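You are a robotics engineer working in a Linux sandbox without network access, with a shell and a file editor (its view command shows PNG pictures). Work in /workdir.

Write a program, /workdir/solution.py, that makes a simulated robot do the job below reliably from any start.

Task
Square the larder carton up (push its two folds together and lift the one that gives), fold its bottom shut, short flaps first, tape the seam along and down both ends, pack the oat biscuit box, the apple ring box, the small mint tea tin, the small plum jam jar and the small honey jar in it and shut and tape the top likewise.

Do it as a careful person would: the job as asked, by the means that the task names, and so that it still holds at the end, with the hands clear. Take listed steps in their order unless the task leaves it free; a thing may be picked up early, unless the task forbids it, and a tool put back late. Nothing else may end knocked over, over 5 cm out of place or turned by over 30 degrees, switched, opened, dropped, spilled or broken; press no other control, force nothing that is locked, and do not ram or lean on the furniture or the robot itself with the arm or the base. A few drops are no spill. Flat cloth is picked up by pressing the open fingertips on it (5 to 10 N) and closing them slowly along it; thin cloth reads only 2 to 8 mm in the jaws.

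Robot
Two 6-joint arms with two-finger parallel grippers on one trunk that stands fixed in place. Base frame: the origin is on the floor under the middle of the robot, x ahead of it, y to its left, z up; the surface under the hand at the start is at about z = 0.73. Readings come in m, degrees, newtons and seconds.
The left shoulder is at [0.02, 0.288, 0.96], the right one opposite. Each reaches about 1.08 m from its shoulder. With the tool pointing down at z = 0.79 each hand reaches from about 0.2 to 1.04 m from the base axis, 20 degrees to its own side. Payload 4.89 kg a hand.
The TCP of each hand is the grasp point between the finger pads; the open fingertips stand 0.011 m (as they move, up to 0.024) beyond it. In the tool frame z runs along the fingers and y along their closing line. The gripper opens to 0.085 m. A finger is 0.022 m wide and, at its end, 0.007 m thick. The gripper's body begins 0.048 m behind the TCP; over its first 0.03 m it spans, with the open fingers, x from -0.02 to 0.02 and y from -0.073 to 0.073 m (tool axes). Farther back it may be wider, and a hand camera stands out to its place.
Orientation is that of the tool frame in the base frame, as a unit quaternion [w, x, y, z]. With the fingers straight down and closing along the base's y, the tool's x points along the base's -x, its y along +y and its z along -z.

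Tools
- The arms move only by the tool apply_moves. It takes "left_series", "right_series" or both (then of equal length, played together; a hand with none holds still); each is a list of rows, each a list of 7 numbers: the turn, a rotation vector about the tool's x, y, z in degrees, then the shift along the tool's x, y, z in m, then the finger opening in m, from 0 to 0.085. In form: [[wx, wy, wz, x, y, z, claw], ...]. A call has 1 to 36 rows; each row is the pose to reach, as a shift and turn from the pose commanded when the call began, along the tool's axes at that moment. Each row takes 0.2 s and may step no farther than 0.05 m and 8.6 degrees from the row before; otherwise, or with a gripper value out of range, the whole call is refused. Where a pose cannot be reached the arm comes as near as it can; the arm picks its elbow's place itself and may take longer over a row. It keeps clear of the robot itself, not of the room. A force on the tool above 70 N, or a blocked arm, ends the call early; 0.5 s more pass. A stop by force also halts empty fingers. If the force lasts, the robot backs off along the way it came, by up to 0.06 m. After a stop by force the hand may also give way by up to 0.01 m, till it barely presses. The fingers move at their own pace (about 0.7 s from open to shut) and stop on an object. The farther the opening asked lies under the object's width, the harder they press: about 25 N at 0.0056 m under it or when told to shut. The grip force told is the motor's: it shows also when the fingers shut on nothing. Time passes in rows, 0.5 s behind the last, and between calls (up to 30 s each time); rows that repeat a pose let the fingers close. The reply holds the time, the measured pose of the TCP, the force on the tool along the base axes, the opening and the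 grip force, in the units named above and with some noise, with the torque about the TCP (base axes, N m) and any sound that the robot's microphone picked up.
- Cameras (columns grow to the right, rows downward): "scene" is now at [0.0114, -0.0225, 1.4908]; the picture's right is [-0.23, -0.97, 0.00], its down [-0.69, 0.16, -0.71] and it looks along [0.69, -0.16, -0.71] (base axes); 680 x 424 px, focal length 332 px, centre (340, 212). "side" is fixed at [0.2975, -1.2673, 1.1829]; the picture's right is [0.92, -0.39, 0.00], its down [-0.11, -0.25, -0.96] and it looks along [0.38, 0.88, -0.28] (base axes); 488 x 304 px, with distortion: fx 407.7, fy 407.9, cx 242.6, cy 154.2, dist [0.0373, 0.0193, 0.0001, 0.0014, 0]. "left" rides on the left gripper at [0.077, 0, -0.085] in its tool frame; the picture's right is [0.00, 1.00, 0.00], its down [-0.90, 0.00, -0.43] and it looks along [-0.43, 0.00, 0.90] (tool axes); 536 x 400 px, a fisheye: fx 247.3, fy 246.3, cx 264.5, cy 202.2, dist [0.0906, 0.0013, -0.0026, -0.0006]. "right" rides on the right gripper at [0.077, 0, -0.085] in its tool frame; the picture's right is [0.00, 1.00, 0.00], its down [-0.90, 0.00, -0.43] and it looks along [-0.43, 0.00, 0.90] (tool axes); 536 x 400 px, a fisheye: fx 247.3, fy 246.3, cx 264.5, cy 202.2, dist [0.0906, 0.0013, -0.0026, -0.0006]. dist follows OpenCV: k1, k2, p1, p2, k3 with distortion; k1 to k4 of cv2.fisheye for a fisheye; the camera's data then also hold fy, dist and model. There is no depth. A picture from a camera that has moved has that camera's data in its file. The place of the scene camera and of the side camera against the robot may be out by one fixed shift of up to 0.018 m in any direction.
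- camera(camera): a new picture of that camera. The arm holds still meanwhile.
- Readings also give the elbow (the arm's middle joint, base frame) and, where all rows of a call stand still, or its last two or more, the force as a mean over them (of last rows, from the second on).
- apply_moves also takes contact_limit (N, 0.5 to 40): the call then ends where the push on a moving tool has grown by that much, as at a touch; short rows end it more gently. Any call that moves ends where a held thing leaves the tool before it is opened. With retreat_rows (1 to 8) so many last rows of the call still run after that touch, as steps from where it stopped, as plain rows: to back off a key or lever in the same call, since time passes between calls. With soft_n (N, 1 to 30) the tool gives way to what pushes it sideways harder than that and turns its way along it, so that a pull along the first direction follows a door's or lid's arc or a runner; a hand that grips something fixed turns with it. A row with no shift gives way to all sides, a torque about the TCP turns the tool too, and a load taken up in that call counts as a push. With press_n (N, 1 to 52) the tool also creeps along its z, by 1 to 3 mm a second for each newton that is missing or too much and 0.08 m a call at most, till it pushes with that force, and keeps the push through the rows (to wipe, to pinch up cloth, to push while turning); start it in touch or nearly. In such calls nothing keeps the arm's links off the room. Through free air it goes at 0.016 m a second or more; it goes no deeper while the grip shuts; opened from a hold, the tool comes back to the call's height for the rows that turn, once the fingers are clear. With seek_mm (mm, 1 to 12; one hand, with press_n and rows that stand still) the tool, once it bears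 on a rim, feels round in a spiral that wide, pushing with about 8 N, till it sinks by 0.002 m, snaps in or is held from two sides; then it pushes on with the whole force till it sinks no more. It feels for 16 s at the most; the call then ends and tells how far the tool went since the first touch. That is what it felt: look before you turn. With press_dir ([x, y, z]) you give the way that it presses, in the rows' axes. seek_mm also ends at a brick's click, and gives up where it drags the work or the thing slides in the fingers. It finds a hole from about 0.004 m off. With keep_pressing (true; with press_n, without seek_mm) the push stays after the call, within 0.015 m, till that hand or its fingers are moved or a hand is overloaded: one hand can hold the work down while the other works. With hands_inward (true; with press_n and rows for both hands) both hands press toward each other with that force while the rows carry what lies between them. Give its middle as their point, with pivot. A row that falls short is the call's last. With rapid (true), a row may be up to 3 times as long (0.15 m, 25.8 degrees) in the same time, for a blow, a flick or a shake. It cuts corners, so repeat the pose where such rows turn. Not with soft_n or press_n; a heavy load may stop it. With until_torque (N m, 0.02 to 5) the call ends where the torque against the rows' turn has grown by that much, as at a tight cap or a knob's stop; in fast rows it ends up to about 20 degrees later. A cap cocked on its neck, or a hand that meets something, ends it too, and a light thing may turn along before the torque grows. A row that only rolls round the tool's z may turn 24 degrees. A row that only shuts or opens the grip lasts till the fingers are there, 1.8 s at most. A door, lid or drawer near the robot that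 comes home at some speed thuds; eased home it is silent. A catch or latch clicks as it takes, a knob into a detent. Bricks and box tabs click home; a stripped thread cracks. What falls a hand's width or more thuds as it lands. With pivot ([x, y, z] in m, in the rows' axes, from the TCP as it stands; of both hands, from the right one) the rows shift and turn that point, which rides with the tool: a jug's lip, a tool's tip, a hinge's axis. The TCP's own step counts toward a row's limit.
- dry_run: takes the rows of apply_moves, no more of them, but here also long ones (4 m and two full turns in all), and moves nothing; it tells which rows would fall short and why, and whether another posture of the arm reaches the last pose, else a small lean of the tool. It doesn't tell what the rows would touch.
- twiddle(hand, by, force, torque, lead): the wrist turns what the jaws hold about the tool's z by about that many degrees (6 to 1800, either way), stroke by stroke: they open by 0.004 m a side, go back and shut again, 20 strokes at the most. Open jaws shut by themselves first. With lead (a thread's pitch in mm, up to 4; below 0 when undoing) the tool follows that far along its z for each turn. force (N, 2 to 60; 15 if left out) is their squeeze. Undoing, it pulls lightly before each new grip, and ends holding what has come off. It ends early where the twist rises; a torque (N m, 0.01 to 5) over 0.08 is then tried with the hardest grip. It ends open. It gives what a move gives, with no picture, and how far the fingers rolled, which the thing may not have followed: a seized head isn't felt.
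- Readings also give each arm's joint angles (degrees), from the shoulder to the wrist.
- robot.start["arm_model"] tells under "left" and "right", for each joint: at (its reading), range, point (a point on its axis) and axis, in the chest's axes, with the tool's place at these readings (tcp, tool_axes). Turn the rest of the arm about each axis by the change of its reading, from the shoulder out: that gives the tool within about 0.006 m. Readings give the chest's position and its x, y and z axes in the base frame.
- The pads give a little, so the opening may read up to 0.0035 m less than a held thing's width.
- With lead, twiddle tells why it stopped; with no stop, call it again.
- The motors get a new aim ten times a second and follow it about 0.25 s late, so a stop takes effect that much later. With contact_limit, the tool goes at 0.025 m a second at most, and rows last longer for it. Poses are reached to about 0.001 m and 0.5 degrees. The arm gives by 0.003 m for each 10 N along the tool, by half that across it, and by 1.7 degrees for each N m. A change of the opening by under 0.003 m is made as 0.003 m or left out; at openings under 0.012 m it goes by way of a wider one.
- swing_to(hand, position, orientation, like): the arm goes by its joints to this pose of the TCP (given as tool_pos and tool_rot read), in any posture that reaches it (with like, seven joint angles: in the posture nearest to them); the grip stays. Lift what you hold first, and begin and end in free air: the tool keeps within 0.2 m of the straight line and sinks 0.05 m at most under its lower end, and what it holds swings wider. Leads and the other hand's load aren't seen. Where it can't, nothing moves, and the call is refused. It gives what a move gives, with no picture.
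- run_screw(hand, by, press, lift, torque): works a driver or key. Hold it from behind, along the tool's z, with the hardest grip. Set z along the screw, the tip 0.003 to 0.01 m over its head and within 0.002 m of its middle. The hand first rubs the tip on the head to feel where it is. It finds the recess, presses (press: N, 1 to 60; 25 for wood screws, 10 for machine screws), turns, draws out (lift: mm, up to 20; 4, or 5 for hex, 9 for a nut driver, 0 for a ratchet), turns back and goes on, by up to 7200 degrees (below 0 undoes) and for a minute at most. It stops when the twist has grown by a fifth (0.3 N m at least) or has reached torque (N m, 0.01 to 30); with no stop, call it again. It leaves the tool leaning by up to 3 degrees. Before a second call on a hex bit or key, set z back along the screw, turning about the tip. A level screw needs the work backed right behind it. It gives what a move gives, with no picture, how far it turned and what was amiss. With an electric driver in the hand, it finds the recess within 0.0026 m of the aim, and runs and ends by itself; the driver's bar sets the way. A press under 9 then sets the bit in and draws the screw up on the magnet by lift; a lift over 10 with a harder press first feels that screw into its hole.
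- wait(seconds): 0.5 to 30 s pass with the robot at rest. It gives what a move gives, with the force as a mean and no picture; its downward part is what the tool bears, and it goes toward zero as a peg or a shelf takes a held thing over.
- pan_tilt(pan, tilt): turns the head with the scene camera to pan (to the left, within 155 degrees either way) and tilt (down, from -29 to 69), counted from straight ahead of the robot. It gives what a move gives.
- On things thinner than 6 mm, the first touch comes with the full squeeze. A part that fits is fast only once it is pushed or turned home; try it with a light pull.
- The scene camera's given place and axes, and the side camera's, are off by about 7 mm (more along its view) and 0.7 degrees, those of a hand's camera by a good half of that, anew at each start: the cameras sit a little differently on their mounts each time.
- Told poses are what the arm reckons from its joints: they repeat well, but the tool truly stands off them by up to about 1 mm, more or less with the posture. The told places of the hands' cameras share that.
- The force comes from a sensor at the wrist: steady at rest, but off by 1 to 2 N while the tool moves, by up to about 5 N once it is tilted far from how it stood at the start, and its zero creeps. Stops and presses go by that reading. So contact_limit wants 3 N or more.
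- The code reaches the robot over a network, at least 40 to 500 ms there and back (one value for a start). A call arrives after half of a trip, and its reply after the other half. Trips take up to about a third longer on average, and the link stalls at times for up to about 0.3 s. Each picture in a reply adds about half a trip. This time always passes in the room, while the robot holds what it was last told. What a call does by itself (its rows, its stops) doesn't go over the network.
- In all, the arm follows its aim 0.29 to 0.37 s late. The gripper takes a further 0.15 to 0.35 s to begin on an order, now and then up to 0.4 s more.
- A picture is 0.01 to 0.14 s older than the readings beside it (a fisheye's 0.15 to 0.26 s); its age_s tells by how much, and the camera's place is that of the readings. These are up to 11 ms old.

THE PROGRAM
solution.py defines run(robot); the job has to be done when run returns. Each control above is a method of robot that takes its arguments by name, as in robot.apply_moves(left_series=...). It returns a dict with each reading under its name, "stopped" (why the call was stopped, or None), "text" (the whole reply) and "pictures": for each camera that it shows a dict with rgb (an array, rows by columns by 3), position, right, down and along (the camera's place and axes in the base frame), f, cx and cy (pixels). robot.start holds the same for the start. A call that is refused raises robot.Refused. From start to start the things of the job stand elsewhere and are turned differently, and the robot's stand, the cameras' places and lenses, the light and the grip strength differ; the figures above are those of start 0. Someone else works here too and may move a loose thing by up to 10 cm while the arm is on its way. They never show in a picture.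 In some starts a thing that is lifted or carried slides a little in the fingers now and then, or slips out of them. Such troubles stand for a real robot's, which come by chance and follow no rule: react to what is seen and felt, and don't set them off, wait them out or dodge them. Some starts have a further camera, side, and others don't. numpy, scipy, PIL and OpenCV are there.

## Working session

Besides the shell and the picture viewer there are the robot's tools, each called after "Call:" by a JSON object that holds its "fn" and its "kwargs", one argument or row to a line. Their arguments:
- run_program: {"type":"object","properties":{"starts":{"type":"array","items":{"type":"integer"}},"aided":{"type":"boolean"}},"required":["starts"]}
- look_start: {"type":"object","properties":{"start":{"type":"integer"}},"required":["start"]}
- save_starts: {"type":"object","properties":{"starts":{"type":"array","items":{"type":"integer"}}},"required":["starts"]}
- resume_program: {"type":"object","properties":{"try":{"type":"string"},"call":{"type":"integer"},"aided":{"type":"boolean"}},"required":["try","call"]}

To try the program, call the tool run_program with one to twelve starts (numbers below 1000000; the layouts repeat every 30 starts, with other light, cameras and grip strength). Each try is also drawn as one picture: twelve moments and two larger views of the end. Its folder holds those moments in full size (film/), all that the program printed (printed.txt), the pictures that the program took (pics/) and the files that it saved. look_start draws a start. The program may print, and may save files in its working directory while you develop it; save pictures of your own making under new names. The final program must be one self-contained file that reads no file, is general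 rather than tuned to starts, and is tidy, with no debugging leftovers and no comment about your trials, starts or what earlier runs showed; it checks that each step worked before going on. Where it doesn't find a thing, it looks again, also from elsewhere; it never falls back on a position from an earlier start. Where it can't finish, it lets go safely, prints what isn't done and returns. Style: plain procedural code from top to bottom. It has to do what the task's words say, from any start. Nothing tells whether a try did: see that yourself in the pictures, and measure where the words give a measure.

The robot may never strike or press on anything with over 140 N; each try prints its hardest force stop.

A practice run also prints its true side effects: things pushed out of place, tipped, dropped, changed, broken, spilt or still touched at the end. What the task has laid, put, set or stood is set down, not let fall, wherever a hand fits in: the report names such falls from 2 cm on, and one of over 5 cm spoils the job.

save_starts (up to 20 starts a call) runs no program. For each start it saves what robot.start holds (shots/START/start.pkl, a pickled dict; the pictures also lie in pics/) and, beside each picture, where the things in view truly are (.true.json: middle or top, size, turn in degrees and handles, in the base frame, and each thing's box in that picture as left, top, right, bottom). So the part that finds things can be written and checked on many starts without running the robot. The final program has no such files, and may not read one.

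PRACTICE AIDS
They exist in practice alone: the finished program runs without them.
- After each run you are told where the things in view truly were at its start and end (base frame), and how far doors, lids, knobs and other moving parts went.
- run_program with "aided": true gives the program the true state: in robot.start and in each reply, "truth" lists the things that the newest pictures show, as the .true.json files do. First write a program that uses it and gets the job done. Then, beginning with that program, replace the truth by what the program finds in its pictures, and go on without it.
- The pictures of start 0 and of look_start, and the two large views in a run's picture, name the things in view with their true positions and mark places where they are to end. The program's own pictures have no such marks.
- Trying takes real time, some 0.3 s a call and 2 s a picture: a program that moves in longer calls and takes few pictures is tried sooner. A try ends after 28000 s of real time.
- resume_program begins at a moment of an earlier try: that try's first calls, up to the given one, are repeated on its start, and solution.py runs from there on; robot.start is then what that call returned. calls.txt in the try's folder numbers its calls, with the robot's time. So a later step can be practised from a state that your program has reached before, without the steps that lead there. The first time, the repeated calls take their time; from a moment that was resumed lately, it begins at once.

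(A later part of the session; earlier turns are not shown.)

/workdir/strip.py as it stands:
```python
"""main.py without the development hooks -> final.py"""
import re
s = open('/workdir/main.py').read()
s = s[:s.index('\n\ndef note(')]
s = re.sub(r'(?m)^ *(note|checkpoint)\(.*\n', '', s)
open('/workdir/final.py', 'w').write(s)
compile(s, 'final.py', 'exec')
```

View /tmp/v.png

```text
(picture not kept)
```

```bash
cd /workdir; cat src/d_carton.py src/e_tape.py
```

```text
# ---------------------------------------------------------------- squaring, standing, turning over

def square_up():
    """Stop the left fold, push the right one, lift it, and bend the walls past upright."""
    pose = find_carton(lambda: FLAT_CARTON)[0]
    ex, ey = axes_of(pose)
    folds = {'left': placed([-0.111, -0.025, 0], pose), 'right': placed([0.259, -0.025, 0], pose)}
    inward = {'left': ex, 'right': -ex}
    leans = {}

    def finger(hand, point, tilt):
        side = np.dot(inward[hand], ex)
        axes = rot(ex, leans[hand]) @ rot(ey, -side * tilt) @ frame(-UP, -ey)
        return tip_at(point, axes, 0, (0.011 * min(1, leans[hand] / 5), -0.007 * side))

    def trial(hand, lean):
        leans[hand] = lean
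        if hand == 'left':
            return [finger(hand, folds[hand] + 0.02 * ex + 0.02 * UP, 10)]
        return [finger(hand, folds[hand] + 0.015 * ex + 0.02 * UP, 20), finger(hand, folds[hand] - 0.03 * ex + 0.14 * UP, -3)]

    def touch_down(hand, tilt):
        """Feel for the table beside a fold. Gives how high the hand is held up."""
        travel(hand, finger(hand, folds[hand] - 0.009 * inward[hand] + 0.1 * UP, tilt), 0.95)
        nudge(hand, -0.075 * UP)
        if not nudge(hand, -0.035 * UP, step=0.002, touch=4):
            raise Failed('the table is not felt beside the carton')
        note('table', hand, STATE[hand][0][2] - finger(hand, folds[hand], tilt)[0][2])
        return STATE[hand][0][2] - finger(hand, folds[hand], tilt)[0][2]

    for hand, tilt, gap, highest in (('right', 20, 0.004, 0.0065), ('left', 10, 0.0005, 0.005)):
        first_in_reach(hand, range(0, 40, 3), lambda lean: trial(hand, lean))
        if touch_down(hand, tilt) > highest + STATE['shoves'].count(hand) * 0.003:
            park(*(other for other in BASE if other != hand))
            touch_down(hand, -4)
            move(hand, shifted(STATE[hand], 0.002 * UP), shifted(STATE[hand], 0.002 * UP + 0.04 * inward[hand]), step=0.004)
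            nudge(hand, 0.02 * UP - 0.01 * inward[hand])
            STATE['shoves'].append(hand)
            raise Failed('the carton had to be pushed clear of its neighbours first')
        nudge(hand, gap * UP)
    nudge('left', 0.009 * ex, step=0.004)
    unloaded = force('right')
    touched = nudge('right', -0.035 * ex, step=0.002, touch=6)
    stop = folds['left'] + STATE['left'][0] - finger('left', folds['left'], 10)[0]
    fold = folds['right'] + STATE['right'][0] - finger('right', folds['right'], 20)[0]
    note('folds', np.dot(fold - stop, ex))
    if not touched or abs(np.dot(fold - stop, ex) - 0.364) > 0.01:
        raise Failed('the folds are not felt')

    def along(angle):
        return cos(angle) * ex + sin(angle) * UP

    def both(angle, squeeze):
        tilt = np.interp(angle, [35, 85], [10, 42])
        slide = np.interp(angle, [15, 72], [0, 0.07]) * ex
        share = np.interp(angle, [20, 60], [0.5, 0])
        hinge = fold - 2 * HALF_Y * along(2) + slide
        return {'left': finger('left', stop + slide + share * squeeze * ex + 0.014 * (sin(tilt) - sin(10)) * UP, tilt),
                'right': finger('right', hinge + (2 * HALF_Y - (1 - share) * squeeze) * along(angle), np.interp(angle, [20, 75], [20, -8]))}

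    angle, squeeze = 2, 0.024
    play([both(angle, squeeze)], step=0.003, hold=2)
    for goal, wanted in ((2, STATE['push']), (14, STATE['push']), (26, 14), (48, 12), (70, 14), (92, 16), (104, 12), (118, 6)):
        felt = np.dot(force('right') - unloaded, along(angle))
        note('square', angle, squeeze, felt, force('left'))
        if angle >= 26 and felt < 2:
            STATE['push'] += 6
            raise Failed('the fold did not come up')
        eased = squeeze + (wanted - felt) * np.interp(goal, [20, 70], [0.00085, 0.0005])
        way = [both(*pair) for pair in zip(np.linspace(angle, goal, 8)[1:], np.linspace(squeeze, eased, 8)[1:])]
        play(way if goal <= 92 else [{'right': row['right']} for row in way], step=0.006, hold=2)
        angle, squeeze = goal, eased
        if goal == 92:
            move('left', shifted(STATE['left'], 0.012 * (UP - ex)), shifted(STATE['left'], 0.1 * UP - 0.03 * ex))
            park('left')
    nudge('right', 0.045 * along(220), step=0.002, touch=8)
    move('right', *[both(angle, 0)['right'] for angle in np.linspace(132, 66, 12)], step=0.008)
    nudge('right', 0.03 * ex + 0.05 * UP)
    STATE['carton'] = np.append(pose[:2] + 0.055 * ex[:2], pose[2])
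    if find_carton(lying_carton, [88])[1][0] < 55:
        raise Failed('the carton does not stay open')


def set_carton_down():
    felt = nudge('right', -0.05 * UP, step=0.002, touch=4)
    STATE['put down'] = {}
    set_jaws('right', 0.03)
    nudge('right', 0.07 * UP)
    return felt


def stand_up(end):
    """Pinch the upper flap that points at the robot, let the carton hang from it, and set it down."""
    pose, (angle,) = find_carton(partial(lying_carton, shut=end == 'top'), [88])
    ey = axes_of(pose)[1]
    middle = A([HALF_Y * cos(angle), 0, HALF_Y + CARD])
    corners = corners_of(lying_carton(angle, end == 'top')) - middle
    pinch = A([HALF_Y * cos(angle), 0.03 - LONG_CREASE - FLAP, HALF_Y + CARD / 2])
    start = placed(middle + pinch, pose)
    offset = rot(X, -90) @ pinch
    centre = start - rot(UP, pose[2]) @ offset

    def aims(choice):
        dip, side, final = choice

        def hanging(share, yaw, over, gap):
            turn = rot(UP, yaw) @ rot(X, -90 * share)
            height = TABLE + gap - ((corners - pinch) @ turn.T)[:, 2].min()
            return A([*over[:2], height]), turn @ rot(X, -dip * (1 - share)) @ frame(Y, side * X), 0.0
        ready = start, hanging(0, pose[2], start, 0)[1], 0.05
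        goal = placed(offset, [*STATE['work'][:2], final])
        return [shifted(ready, 0.03 * UP - 0.075 * ey), shifted(ready, -0.06 * ey), ready,
                *[hanging(share, pose[2], start, 0.04) for share in np.linspace(0, 1, 16)],
                *[hanging(1, yaw, centre + rot(UP, yaw) @ offset, 0.04) for yaw in np.linspace(pose[2], final, 20)],
                hanging(1, final, goal, 0.04), hanging(1, final, goal, 0.01)]

    way = aims(first_in_reach('right', product(range(10, 34, 2), (1, -1), STATE['work'][2] - A([180, 0])), aims))
    travel('right', way[0])
    move('right', *way[:2], step=0.015)
    if move('right', way[2], step=0.005, touch=6) or not 0.0018 < set_jaws('right', 0) < 0.025:
        set_jaws('right', 0.05)
        move('right', way[1], step=0.015)
        raise Failed('the flap is not in the jaws')
    note('pinch', STATE['reply']['right_width'], force('right'))
    STATE['put down'] = {'right': set_carton_down}
    move('right', *way[3:], step=0.02, hold=1)
    note('hanging', force('right'))
    STATE['carton'] = STATE['work']
    if not set_carton_down():
        raise Failed('the carton was not felt to stand')
    find_carton(partial(standing_carton, end), [0])


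def tip_over():
    """Clamp the end walls between both hands and lay the carton down, its open end toward the right arm."""
    shut = standing_carton('bottom', 0, 90, 90, 90, 90)
    pose = find_carton(lambda: shut)[0]
    ex, ey = axes_of(pose)
    pivot = A([0, -0.02, MIDDLE['bottom'] - TABLE])
    corners = corners_of(shut) - pivot

    def clamp(share, gap, lift, choice):
        tilt, ahead, lean = choice
        height = lift - (corners @ rot(X, -90 * share).T)[:, 2].min()
        centre = placed([0, np.interp(share, [0, 1], [pivot[1], ahead]), height], pose)
        turning = rot(ex, 55 - 90 * share) @ frame(cos(40) * ex - sin(40) * UP, -UP)
        still = rot(ex, lean) @ frame(-sin(tilt) * ex - cos(tilt) * UP, ex)
        return {'left': tip_at(centre - (HALF_X + CARD + gap) * ex, turning, 0.05, (-0.011, 0)),
                'right': tip_at(centre + (HALF_X + CARD + gap) * ex, still, 0, (-0.011, 0))}

    choice = first_in_reach('right', product((28, 26, 24), (0.036, 0.01, -0.02), range(0, 85, 5)),
                            lambda c: [clamp(share, gap, 0.02, c)['right'] for share, gap in ((0, 0.018), (0.4, 0), (1, 0.012))])
    for hand in ('right', 'left'):
        travel(hand, clamp(0, 0.018, 0.02, choice)[hand])
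    play([clamp(0, 0.01, 0, choice)], step=0.01, hold=2)
    unloaded = {hand: force(hand) for hand in BASE}

    def squeeze():
        return np.dot(force('right') - unloaded['right'] - force('left') + unloaded['left'], ex) / 2

    for gap in (-0.004, -0.006, -0.008):
        play([clamp(0, gap, 0, choice)], step=0.002, hold=2)
        note('clamp', gap, squeeze())
        if squeeze() > 6:
            break
    else:
        raise Failed('the end walls are not felt')
    play([clamp(share, gap, 0.012, choice) for share in np.linspace(0, 1, 24)], step=0.008, hold=1)
    note('turned', squeeze(), force('left'), force('right'))
    play([clamp(1, gap, 0, choice), clamp(1, 0.004, 0, choice)], step=0.002)
    play([clamp(1, 0.012, 0.02, choice)], step=0.01)
    park('left')
    STATE['carton'] = np.append(pose[:2] + choice[1] * ey[:2], pose[2])
    find_carton(partial(lying_carton, shut=True), [88])


# ---------------------------------------------------------------- folding the flaps

def expect_push(hand, unloaded, low, high, what):
    push = (force(hand) - unloaded)[2]
    note(what, push, force(hand))
    if not low < push < high:
        raise Failed(f'{what}: the push is {push:.0f} N')


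def press_down(unloaded, wanted, what):
    """Shift the left hand, which rests on the carton, until it pushes down about that hard. Gives the shift."""
    start = STATE['left'][0]
    for _ in range(4):
        push = (force('left') - unloaded)[2]
        note(what, push, force('left'))
        if abs(push - wanted) < 0.2 * wanted:
            return STATE['left'][0] - start
        nudge('left', np.clip(0.0005 * (push - wanted), -0.003, 0.003) * UP, step=0.003, hold=2)
    raise Failed(f'{what}: the push is {push:.0f} N')


def fold_short_flaps(pose, end):
    """Push both in together and well past flat, so that they stay more than half shut."""
    ex, ey = axes_of(pose)

    def on_face(hand, angle, gap, lean, tilt):
        side, tilt = (1, 0) if hand == 'right' else (-1, tilt)
        axes = rot(ex, lean) @ rot(ey, side * tilt) @ frame(-UP, side * ex)
        along, normal = cos(angle) * UP - side * sin(angle) * ex, sin(angle) * UP + side * cos(angle) * ex
        crease = placed([side * HALF_X, 0.09 * sin(lean), SHORT_CREASE], pose, MIDDLE[end])
        radius = 0.052 if hand == 'right' else np.interp(angle, [45, 90], [0.046, 0.054])
        return tip_at(crease + radius * along + (CARD + gap + np.abs(normal @ axes[:, :2]) @ [0.011, 0.007]) * normal, axes)

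    lean = first_in_reach('right', range(0, 36, 3), lambda a: [shifted(on_face('right', 0, 0.025, a, 0), 0.04 * UP)])
    tilt = first_in_reach('left', (40, 46, 52), lambda a: [on_face('left', angle, 0, lean, a) for angle in (0, 90, 121)])
    for hand in ('right', 'left'):
        travel(hand, on_face(hand, 0, 0.025, lean, tilt), MIDDLE[end] + 0.17)
    play([{hand: on_face(hand, angle, -0.002, lean, tilt) for hand in BASE} for angle in np.linspace(0, 121 if end == 'bottom' else 115, 24)], step=0.006, hold=12)
    note('short flaps', force('left'), force('right'))
    play([{hand: on_face(hand, angle, 0, lean, tilt) for hand in BASE} for angle in np.linspace(110, 50, 7)], step=0.012)
    play([{hand: shifted(STATE[hand], 0.08 * UP) for hand in BASE}], step=0.02)
    park('left')


def fold_long_flap(pose, end, side, start, half_way):
    """Press on the edge of a long flap, which keeps the carton from sliding, and draw it shut."""
    ex, ey = axes_of(pose)

    def on_edge(angle, lean, up=0.0):
        push = min(16, 5.3 / max(sin(angle), 0.01))
        inward = np.interp(angle, [30, 50, 90], [FLAP, FLAP, FLAP - 0.006]) * sin(angle) - CARD / 2 * cos(angle) - 0.003 * cos(angle) ** 2
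        height = FLAP * cos(angle) + CARD * sin(angle) - 0.00036 * push
        point = placed([-0.085, side * (HALF_Y - inward), LONG_CREASE + height + up], pose, MIDDLE[end])
        return tip_at(point, frame(sin(lean) * ex - cos(lean) * UP, -ey), 0, (0, 0.007))

    lean = first_in_reach('left', range(35, 60, 4), lambda a: [on_edge(0, a, 0.02), on_edge(90, a)])
    if np.linalg.norm(STATE['left'][0] - on_edge(start, lean)[0]) > 0.2:
        travel('left', shifted(on_edge(start, lean, 0.03), -0.04 * ex))
    move('left', on_edge(start, lean, 0.02), step=0.02, hold=1)
    unloaded = force('left')
    move('left', on_edge(start, lean, 0.008), on_edge(start, lean), step=0.003, hold=2)
    sunk = press_down(unloaded, 14, 'edge of a long flap')[2] if start < 15 else 0
    move('left', *[on_edge(angle, lean, sunk * cos(angle)) for angle in np.linspace(start, 52, 18)], step=0.004, hold=2)
    expect_push('left', unloaded, 2, 25, 'long flap half shut')
    half_way()
    move('left', *[on_edge(angle, lean, sunk * cos(angle)) for angle in np.linspace(52, 91, 12)], step=0.005, hold=8)
    expect_push('left', unloaded, 2, 30, 'long flap shut')
    move('left', *[on_edge(angle, lean) for angle in np.linspace(90, 45, 6)], on_edge(45, lean, 0.05), step=0.012)


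def fold_long_flaps(pose, end, far, near, left, right):
    """The right hand keeps both short flaps down until the left has a long flap over them."""
    ex, ey = axes_of(pose)
    if left < 38:
        keeper = tip_at(placed([FLAP * (sin(near) - sin(far)) / 2, -0.03, LONG_CREASE - 0.008], pose, MIDDLE[end]), frame(-UP, -ey), OPEN)
        travel('right', shifted(keeper, 0.1 * UP), MIDDLE[end] + 0.2)
        unloaded = force('right')
        move('right', keeper, step=0.012, hold=2, touch=20)
        expect_push('right', unloaded, -3, 15, 'short flaps held')
        away = shifted(keeper, 0.11 * UP - 0.005 * ey), shifted(keeper, 0.14 * UP + 0.05 * ex - 0.1 * ey)
        fold_long_flap(pose, end, 1, left, partial(move, 'right', *away, step=0.02))
    else:
        park('right')
    if right < 38:
        fold_long_flap(pose, end, -1, right, lambda: None)
    park('left')


def fold_flaps(end):
    """Look how far the flaps are, and fold whichever are next until all lie in."""
    states = (0, 0, 0, 0, 0), (0, 66, 66, 0, 0), (0, 80, 80, 40, 0), (0, 86, 86, 46, 46)
    for _ in range(5):
        pose, (_, far, near, left, right) = find_carton(partial(standing_carton, end), *states)
        if min(far, near) < 50:
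            fold_short_flaps(pose, end)
        elif min(left, right) < 38:
            fold_long_flaps(pose, end, far, near, left, right)
        else:
            return
    raise Failed('the flaps do not stay folded')


# ---------------------------------------------------------------- taping

def tool_in_gun(slant):
    return frame([sin(slant), 0, -cos(slant)], X)


def find_gun():
    guess = STATE['gun']
    for swivel in (20, -80, 150, 35):
        view = look('right', placed([0, 0, 0.05], guess), 0.27, swivel)
        pose, score = search(view, GUN, guess, 0.12, 40, 0.006)
        note('gun', pose, score, view=view, body=GUN)
        if score > 0.55 and np.linalg.norm(pose[:2] - guess[:2]) < 0.05:
            STATE['gun'] = pose
            return pose
        guess = pose if score > 0.55 else find_on_table('tape gun', GUN, 0, 180)
    raise Failed('the tape gun is not to be seen')


def gun_lift(pose, slant, grip, pulls):
    """The nearest place to this pose where the arm can tip the gun up on its nose and lift it, and the aims for that."""
    home = level(BASE['right'] - placed(grip, pose))

    def way(place, draw):
        start, aims = placed(grip, place), []
        for angle in np.linspace(0, 65, 25):
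            gun = rot(UP, place[2]) @ rot(Y, angle)
            aims.append((start - (gun @ (GUN_NOSE - grip))[2] * UP + home * draw * angle / 65, gun @ tool_in_gun(slant), 0.0))
        hanging = rot(UP, place[2]) @ rot(Y, 90) @ tool_in_gun(slant)
        spot = BASE['right'] - 0.52 * home
        return aims + [shifted(aims[-1], 0.03 * UP + 0.01 * home), (A([*spot[:2], TABLE + 0.31]), hanging, 0.0)]

    for pull, twist in sorted(product(pulls, range(-16, 17, 4)), key=lambda change: change[0] / 0.03 + abs(change[1]) / 16):
        place = pose + [*pull * home[:2], twist]
        for draw in np.arange(0, 0.25, 0.02):
            aims = way(place, draw)
            if reaches('right', *aims):
                return place, aims
    raise Failed('the tape gun\'s place is out of reach')


def swivel_to(axes):
    """Turn the right hand about the upright to about these axes, the way round that its wrist allows."""
    position, now, opening = STATE['right']
    ahead = np.degrees(np.arctan2(axes[1, 1], axes[0, 1]) - np.arctan2(now[1, 1], now[0, 1])) % 360

    def way(angle):
        return [(position, rot(UP, part) @ now, opening) for part in np.linspace(0, angle, 30)]
    move('right', *way(first_in_reach('right', sorted((ahead, ahead - 360), key=abs), way)))


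def take_gun():
    pose = find_gun()
    way = gun_lift(pose, GUN_SLANT, GUN_GRIP, [0])[1]
    grasp = placed(GUN_GRIP, pose, TABLE + GUN_MIDDLE), way[0][1], 0.05
    travel('right', shifted(grasp, -0.07 * grasp[1][:, 2] + 0.02 * UP), 0.95)
    if move('right', shifted(grasp, -0.04 * grasp[1][:, 2]), grasp, step=0.005, hold=2, touch=10):
        raise Failed('the fingers met something on the way to the gun\'s handle')
    width = set_jaws('right', 0)
    note('gun grip', width, force('right'))
    if not 0.015 < width < 0.027:
        raise Failed('the gun\'s handle is not in the jaws')
    STATE.setdefault('gun place', pose + STATE['gun offset'])
    STATE['put down'], STATE['gun grip'] = {'right': return_gun}, (GUN_SLANT, GUN_GRIP)
    move('right', *way, step=0.02, hold=2)


def gun_in_hand():
    """Whether the roll is seen in the hand. From it follow the tool's slant against the gun and the gripped point."""
    view = snap('right')
    position, axes, _ = read_aim('right')

    def roll(v):
        gun = axes @ tool_in_gun(v[0]).T
        return {layer: [position + (parts[0] - GUN_MIDDLE * UP - v[1:]) @ gun.T - TABLE * UP] for layer, parts in GUN.items()}
    fit = np.append(*STATE['gun grip'])
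    for gap in (16, 6, 2):
        fit = polish(lambda v: agreement(view, roll(v), np.zeros(3), gap), fit, gap * A([0.2, 4e-4, 2e-4, 4e-4]))
    seen = agreement(view, roll(fit), np.zeros(3)) > 0.5
    note('in hand', fit[0], fit[1:] * 1000, agreement(view, roll(fit), np.zeros(3)), view=view, pose=np.zeros(3), body=roll(fit))
    if seen:
        STATE['gun grip'] = fit[0], fit[1:]
    return seen


def return_gun():
    gun_in_hand()
    place, way = gun_lift(STATE['gun place'], *STATE['gun grip'], (0, 0.01, 0.02, 0.03))
    move('right', (way[-1][0], *STATE['right'][1:]), step=0.03)
    swivel_to(way[-1][1])
    move('right', *way[::-1], step=0.02, hold=1)
    note('gun down', force('right'), place - STATE['gun place'])
    STATE['put down'], STATE['gun'], STATE['gun offset'] = {}, place, STATE.pop('gun place') - place
    set_jaws('right', 0.05)
    nudge('right', -0.06 * STATE['right'][1][:, 2] + 0.02 * UP, step=0.02)


def hold_flaps(pose, end):
    """Press both long flaps shut with the left hand's fingers, which follow the flaps inward."""
    ex = axes_of(pose)[0]

    def holder(lean, angle, up=0.0):
        point = placed([-0.07, 0, LONG_CREASE + 0.051 * cos(angle) + CARD * sin(angle) + up], pose, MIDDLE[end])
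        opening = 2 * (HALF_Y - 0.051 * sin(angle) + CARD * cos(angle))
        return tip_at(point, frame(sin(lean) * ex - cos(lean) * UP, -UP), opening, (0.011, 0))

    lean = first_in_reach('left', range(40, 60, 3), lambda a: [holder(a, 45, 0.045), holder(a, 90)])
    travel('left', holder(lean, 45, 0.045))
    unloaded = force('left')
    move('left', *[holder(lean, angle, -0.004 * (angle - 45) / 45) for angle in range(45, 91, 3)], step=0.01)
    move('left', holder(lean, 90, -0.012), step=0.003, hold=2)
    press_down(unloaded, 18, 'long flaps held')


def hold_beside_seam(pose, end):
    """Move the left hand off the seam, onto the carton's far edge, leaning out of the gun's way."""
    def holder(choice, up):
        lean, x, bearing = choice
        point = placed([x, 0.062, LONG_CREASE + CARD + up], pose, MIDDLE[end])
        toward = rot(UP, pose[2] - bearing) @ X
        axes = frame(sin(lean) * toward - cos(lean) * UP, np.cross(UP, toward))
        return tip_at(point, axes, 0, (0, -0.007 * np.sign(axes[2, 1])))

    choice = first_in_reach('left', product((48, 56, 64), (-0.055, -0.075, -0.095), range(50, 15, -4)), lambda c: [holder(c, 0.02), holder(c, 0)])
    nudge('left', 0.02 * UP, step=0.005)
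    move('left', holder(choice, 0.02), step=0.02, hold=2)
    unloaded = force('left')
    move('left', holder(choice, -0.01), step=0.004, hold=2)
    press_down(unloaded, 20, 'carton held')


def slit(view, pose, end, xs, ys):
    """How strongly the dark line of an untaped seam shows at these places on the carton's top."""
    points = placed(box(xs, ys, [LONG_CREASE + CARD]), pose, MIDDLE[end]).reshape(len(xs), len(ys), 3)
    right, seam, left = (sample(view, 'bright', points + aside * axes_of(pose)[1]) for aside in (-0.004, 0, 0.004))
    return np.nan_to_num(np.clip(np.minimum(left, right) - seam, 0, 1))


def seam_offset(pose, end, tape_web):
    """How far the seam lies to the side of the gun's tape, as the left hand's camera sees them."""
    view = snap('left')
    shifts = np.arange(-0.024, 0.024, 0.0005)
    dark = slit(view, pose, end, np.arange(-0.1, 0.03, 0.003), shifts).mean(0)
    tape = agreement(view, tape_web, np.zeros(3), 2, shifts=shifts[:, None, None] * axes_of(pose)[1])
    note('seam', shifts[dark.argmax()], dark.max(), 'tape', shifts[tape.argmax()], tape.max(), view=view, body=tape_web, pose=np.zeros(3))
    return shifts[dark.argmax()] - shifts[tape.argmax()] if dark.max() > 0.25 and tape.max() > 0.25 else 0


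def roller(x, z, facing, lean, push, gap=0.0):
    """The aim that presses the gun's roller on a point of the seam's path. It allows for the give of arm and grip.

    The point lies x along the seam and z over it, on a face turned up from the far end wall by facing.
    """
    (pose, end), (slant, grip) = STATE['taping'], STATE['gun grip']
    ex, ey = axes_of(pose)
    normal, back = cos(facing) * ex + sin(facing) * UP, sin(facing) * ex - cos(facing) * UP
    nose = sin(lean) * ex - cos(lean) * UP
    gun = np.column_stack([nose, np.cross(-ey, nose), -ey])
    lever = gun @ (ROLLER - grip)
    load = push * (normal + 0.25 * back)
    swing = unit(np.cross(ey, lever))
    give = 0.0004 * (load - 4.5 * UP) + 0.0018 * np.dot(load - 1.9 * UP, swing) * swing
    centre = placed([x, 0, LONG_CREASE + CARD + z], pose, MIDDLE[end]) + (ROLLER_RADIUS + gap) * normal
    return centre + STATE['path shift'] - give - lever, gun @ tool_in_gun(slant), 0.0


def hover(*station):
    STATE['station'] = station
    move('right', roller(*station, 0, 0.012), step=0.015, hold=2)
    STATE['unloaded'] = force('right')


def roll(*stations):
    STATE['station'], STATE['heard'] = stations[-1][:4], ''
    if move('right', *[roller(*station) for station in stations], step=0.004, turn=4, hold=2, touch=20):
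        raise Failed('the tape gun is caught on the carton')
    note('roll', stations[-1], (force('right') - STATE['unloaded']) @ rot(UP, STATE['taping'][0][2]), STATE['reply']['right_width'], STATE['path shift'] @ rot(UP, STATE['taping'][0][2]) * 1000)


def settle(x, z, facing, lean, push):
    """Press the roller on one point, and shift the whole path until the push there is as planned."""
    normal = cos(facing) * axes_of(STATE['taping'][0])[0] + sin(facing) * UP
    give = np.dot(roller(x, z, facing, lean, 0)[0] - roller(x, z, facing, lean, 1)[0], normal)
    for _ in range(5):
        roll((x, z, facing, lean, push))
        excess = np.dot(force('right') - STATE['unloaded'], normal) - push
        STATE['path shift'] = STATE['path shift'] + np.clip(excess * give, -0.005, 0.005) * normal
        if abs(excess) < 2:
            return
    raise Failed('the carton is not felt under the roller')


def lift_off():
    x, z, facing, lean = STATE['station']
    above = roller(x, 0.07, facing, 15, 0, 0.035)
    move('right', roller(x, z, facing, lean, 0, 0.03), step=0.008)
    move('right', above, shifted(above, -0.15 * axes_of(STATE['taping'][0])[1]), step=0.02)


def tab_laid(end, wall):
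    """Whether tape has been heard to come off the roll on this end wall."""
    if 'rip' in STATE['heard']:
        STATE['tabs'].add((end, wall))
    return (end, wall) in STATE['tabs']


def lay_strip(pose, end):
    """Roll one strip up the far end wall, along the seam and down the near end wall, and cut it."""
    ex, ey = axes_of(pose)
    edge = HALF_X + CARD
    STATE['path shift'] = STATE['path shift'] - 0.04 * ey
    hover(0.095, 0, 90, 28)
    settle(0.095, 0, 90, 28, 7)
    nudge('right', 0.02 * UP, step=0.01)
    STATE['path shift'] = STATE['path shift'] + 0.04 * ey - 0.001 * UP
    lean = first_in_reach('right', (-20, -10, 0), lambda a: [roller(edge, z, 0, a, 0, 0.02) for z in (0.02, -TAB)])
    move('right', roller(edge, 0.02, 0, lean, 0, 0.015), step=0.02)
    for aside in (0, 0.007, -0.014):
        STATE['path shift'] = STATE['path shift'] + aside * ey
        hover(edge, -TAB, 0, lean)
        settle(edge, -TAB, 0, lean, 5)
        roll((edge, -TAB, 0, lean, 8), (edge, 0.035 - TAB, 0, lean, 8))
        if tab_laid(end, 'far'):
            break
        nudge('right', 0.02 * ex, step=0.01)
    else:
        raise Failed('the tape does not take')
    roll(*[(edge, 0, facing, lean + (10 - lean) * facing / 90, 7.5) for facing in range(0, 91, 15)])
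    for x, lean in ((0.1, 19), (0.07, 30), (0.02, 30)):
        settle(x, 0, 90, lean, 9)
    roll((0.02, 0, 90, 30, 6))
    hold_beside_seam(pose, end)
    for x, lean in ((0.02, 30), (-0.035, 42), (-0.09, 55)):
        settle(x, 0, 90, lean, 8.5)
    roll((-edge, 0, 90, 60, 7.5), (-edge - 0.015, 0, 90, 62, 5))
    STATE['path shift'] = STATE['path shift'] - 0.004 * ex
    roll((-edge, -0.014, 180, 62, 0, 0.004), (-edge, -0.017, 180, 62, 3))
    settle(-edge, -0.017, 180, 62, 6.5)
    roll((-edge, -TAB, 180, 62, 8))
    tab_laid(end, 'near')
    for lean in (50, 42, 34):
        roll((-edge, -TAB, 180, lean, 6))
        if 'snap' in STATE['heard']:
            break


def tape_seam(pose, end):
    STATE['taping'], STATE['path shift'] = (pose, end), np.zeros(3)
    swivel_to(roller(0, 0, 90, 0, 0)[1])
    if not gun_in_hand():
        raise Failed('the tape gun is not seen in the hand')
    slant, grip = STATE['gun grip']
    move('right', *[roller(HALF_X, 0, 90, 0, 0, gap) for gap in (0.06, 0.015)], step=0.03, hold=2)
    position, axes, _ = read_aim('right')
    web = [position + (part - grip) @ (axes @ tool_in_gun(slant).T).T - TABLE * UP for part in TAPE_WEB]
    STATE['path shift'] = seam_offset(pose, end, {'tape': web}) * axes_of(pose)[1]
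    try:
        lay_strip(pose, end)
    finally:
        if STATE['put down']:
            lift_off()
    nudge('left', 0.03 * UP, step=0.01)


def check_tape(end):
    pose = find_carton(partial(standing_carton, end, 0, 90, 90, 90, 90))[0]
    view = snap('right')
    bare = slit(view, pose, end, np.arange(-0.099, 0.1, 0.002), np.arange(-0.01, 0.01, 0.0005)).reshape(10, 10, -1).mean(1).max()
    band = sample(view, 'orange', placed(box(np.arange(-0.1, 0.1, 0.02), [0, 0.04], [LONG_CREASE + CARD]), pose, MIDDLE[end]))
    note('taped', bare, np.max(band[::2] - band[1::2]))
    if bare > 0.3 or not np.any(band[::2] - band[1::2] > 0.2):
        raise Failed('the seam is not taped all along')
    if (end, 'near') not in STATE['tabs']:
        raise Failed('the tape does not go down the near end')


def tape(end):
    pose = find_carton(partial(standing_carton, end, 0, 86, 86), (46, 46), (90, 90))[0]
    park('right')
    hold_flaps(pose, end)
    pose = find_carton(partial(standing_carton, end, 0, 90, 90, 90, 90))[0]
    take_gun()
    checkpoint('gun in hand', pose=pose)
    tape_seam(pose, end)
    park('left')
    return_gun()
    check_tape(end)
```

```bash
cd /workdir; cat fakeall.sh; timeout 560 ./fakeall.sh 2>&1 | cut -c1-140 | tail -40
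```

```text
#!/bin/sh
seq 0 29 | xargs -P 2 -n 3 python3 fake.py > /tmp/fake.txt 2>&1
python3 - <<'E'
import re
t=open('/tmp/fake.txt').read()
b=sorted(re.split(r'(?m)^(?=--- )',t)[1:], key=lambda x:int(x.split()[1]))
print(re.sub(r' +',' ',''.join(x if x.count('\n')>1 else x.replace('\n',' ') for x in b).replace('-45. ','').replace('work ',''))[:7000])
E
--- 0 [ 0.73 -0.27 ] t=1181 cpu=7 6 --- 1 [ 0.82 -0.21 ] t=1269 cpu=9 8 --- 2 [ 0.78 -0.18 ] t=1122 cpu=7 5 --- 3 [ 0.84 -0.17 -46. ] t=1357
 square the carton up left knuckle plum 4 touch_down:660
--- 8 [ 0.77 -0.23 ] t=1273 cpu=9 8 --- 9 [ 0.72 -0.19 ] t=1267 cpu=9 8 --- 10 [ 0.77 -0.27 ] t=1283 cpu=8 8 --- 11 [ 0.74 -0.25 ] t=1138 cp
 square the carton up left knuckle plum 2 square_up:708
--- 17 [ 0.84 -0.24 -46. ] t=1267 cpu=11 8 --- 18 [ 0.75 -0.27 ] t=1133 cpu=10 5 --- 19 [ 0.74 -0.27 ] t=1229 cpu=10 7 --- 20 [ 0.8 -0.28 ] 
 square the carton up right joint gun 4 touch_down:660
--- 21 [ 0.84 -0.17 -46. ] t=1362 cpu=13 10 --- 22 [ 0.84 -0.24 -46. ] t=1227 cpu=8 7 --- 23 [ 0.78 -0.14 ] t=1253 cpu=9 8
 square the carton up left knuckle plum 3 square_up:705
 square the carton up left knuckle honey 3 square_up:708
--- 24 [ 0.78 -0.3 ] t=1136 cpu=7 5 --- 25 [ 0.68 -0.26 ] t=1169 cpu=8 6 --- 26 [ 0.89 -0.3 -50. ] t=1302 cpu=10 8 min:l(0, 40, 0, 0.02) ---
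```

```bash
cd /workdir; grep -c '^---' /tmp/fake.txt; grep -ciE 'cannot|not done|fail|error' /tmp/fake.txt; python strip.py; cp final.py solution.py; python -m pyflakes solution.py 2>&1 | head; wc -l solution.py; grep -nE 'note\(|checkpoint|pickle|open\(' solution.py
```

```text
30
0
python3.13: No module named pyflakes
1473 solution.py
1431:def lower_and_open(hand):
```

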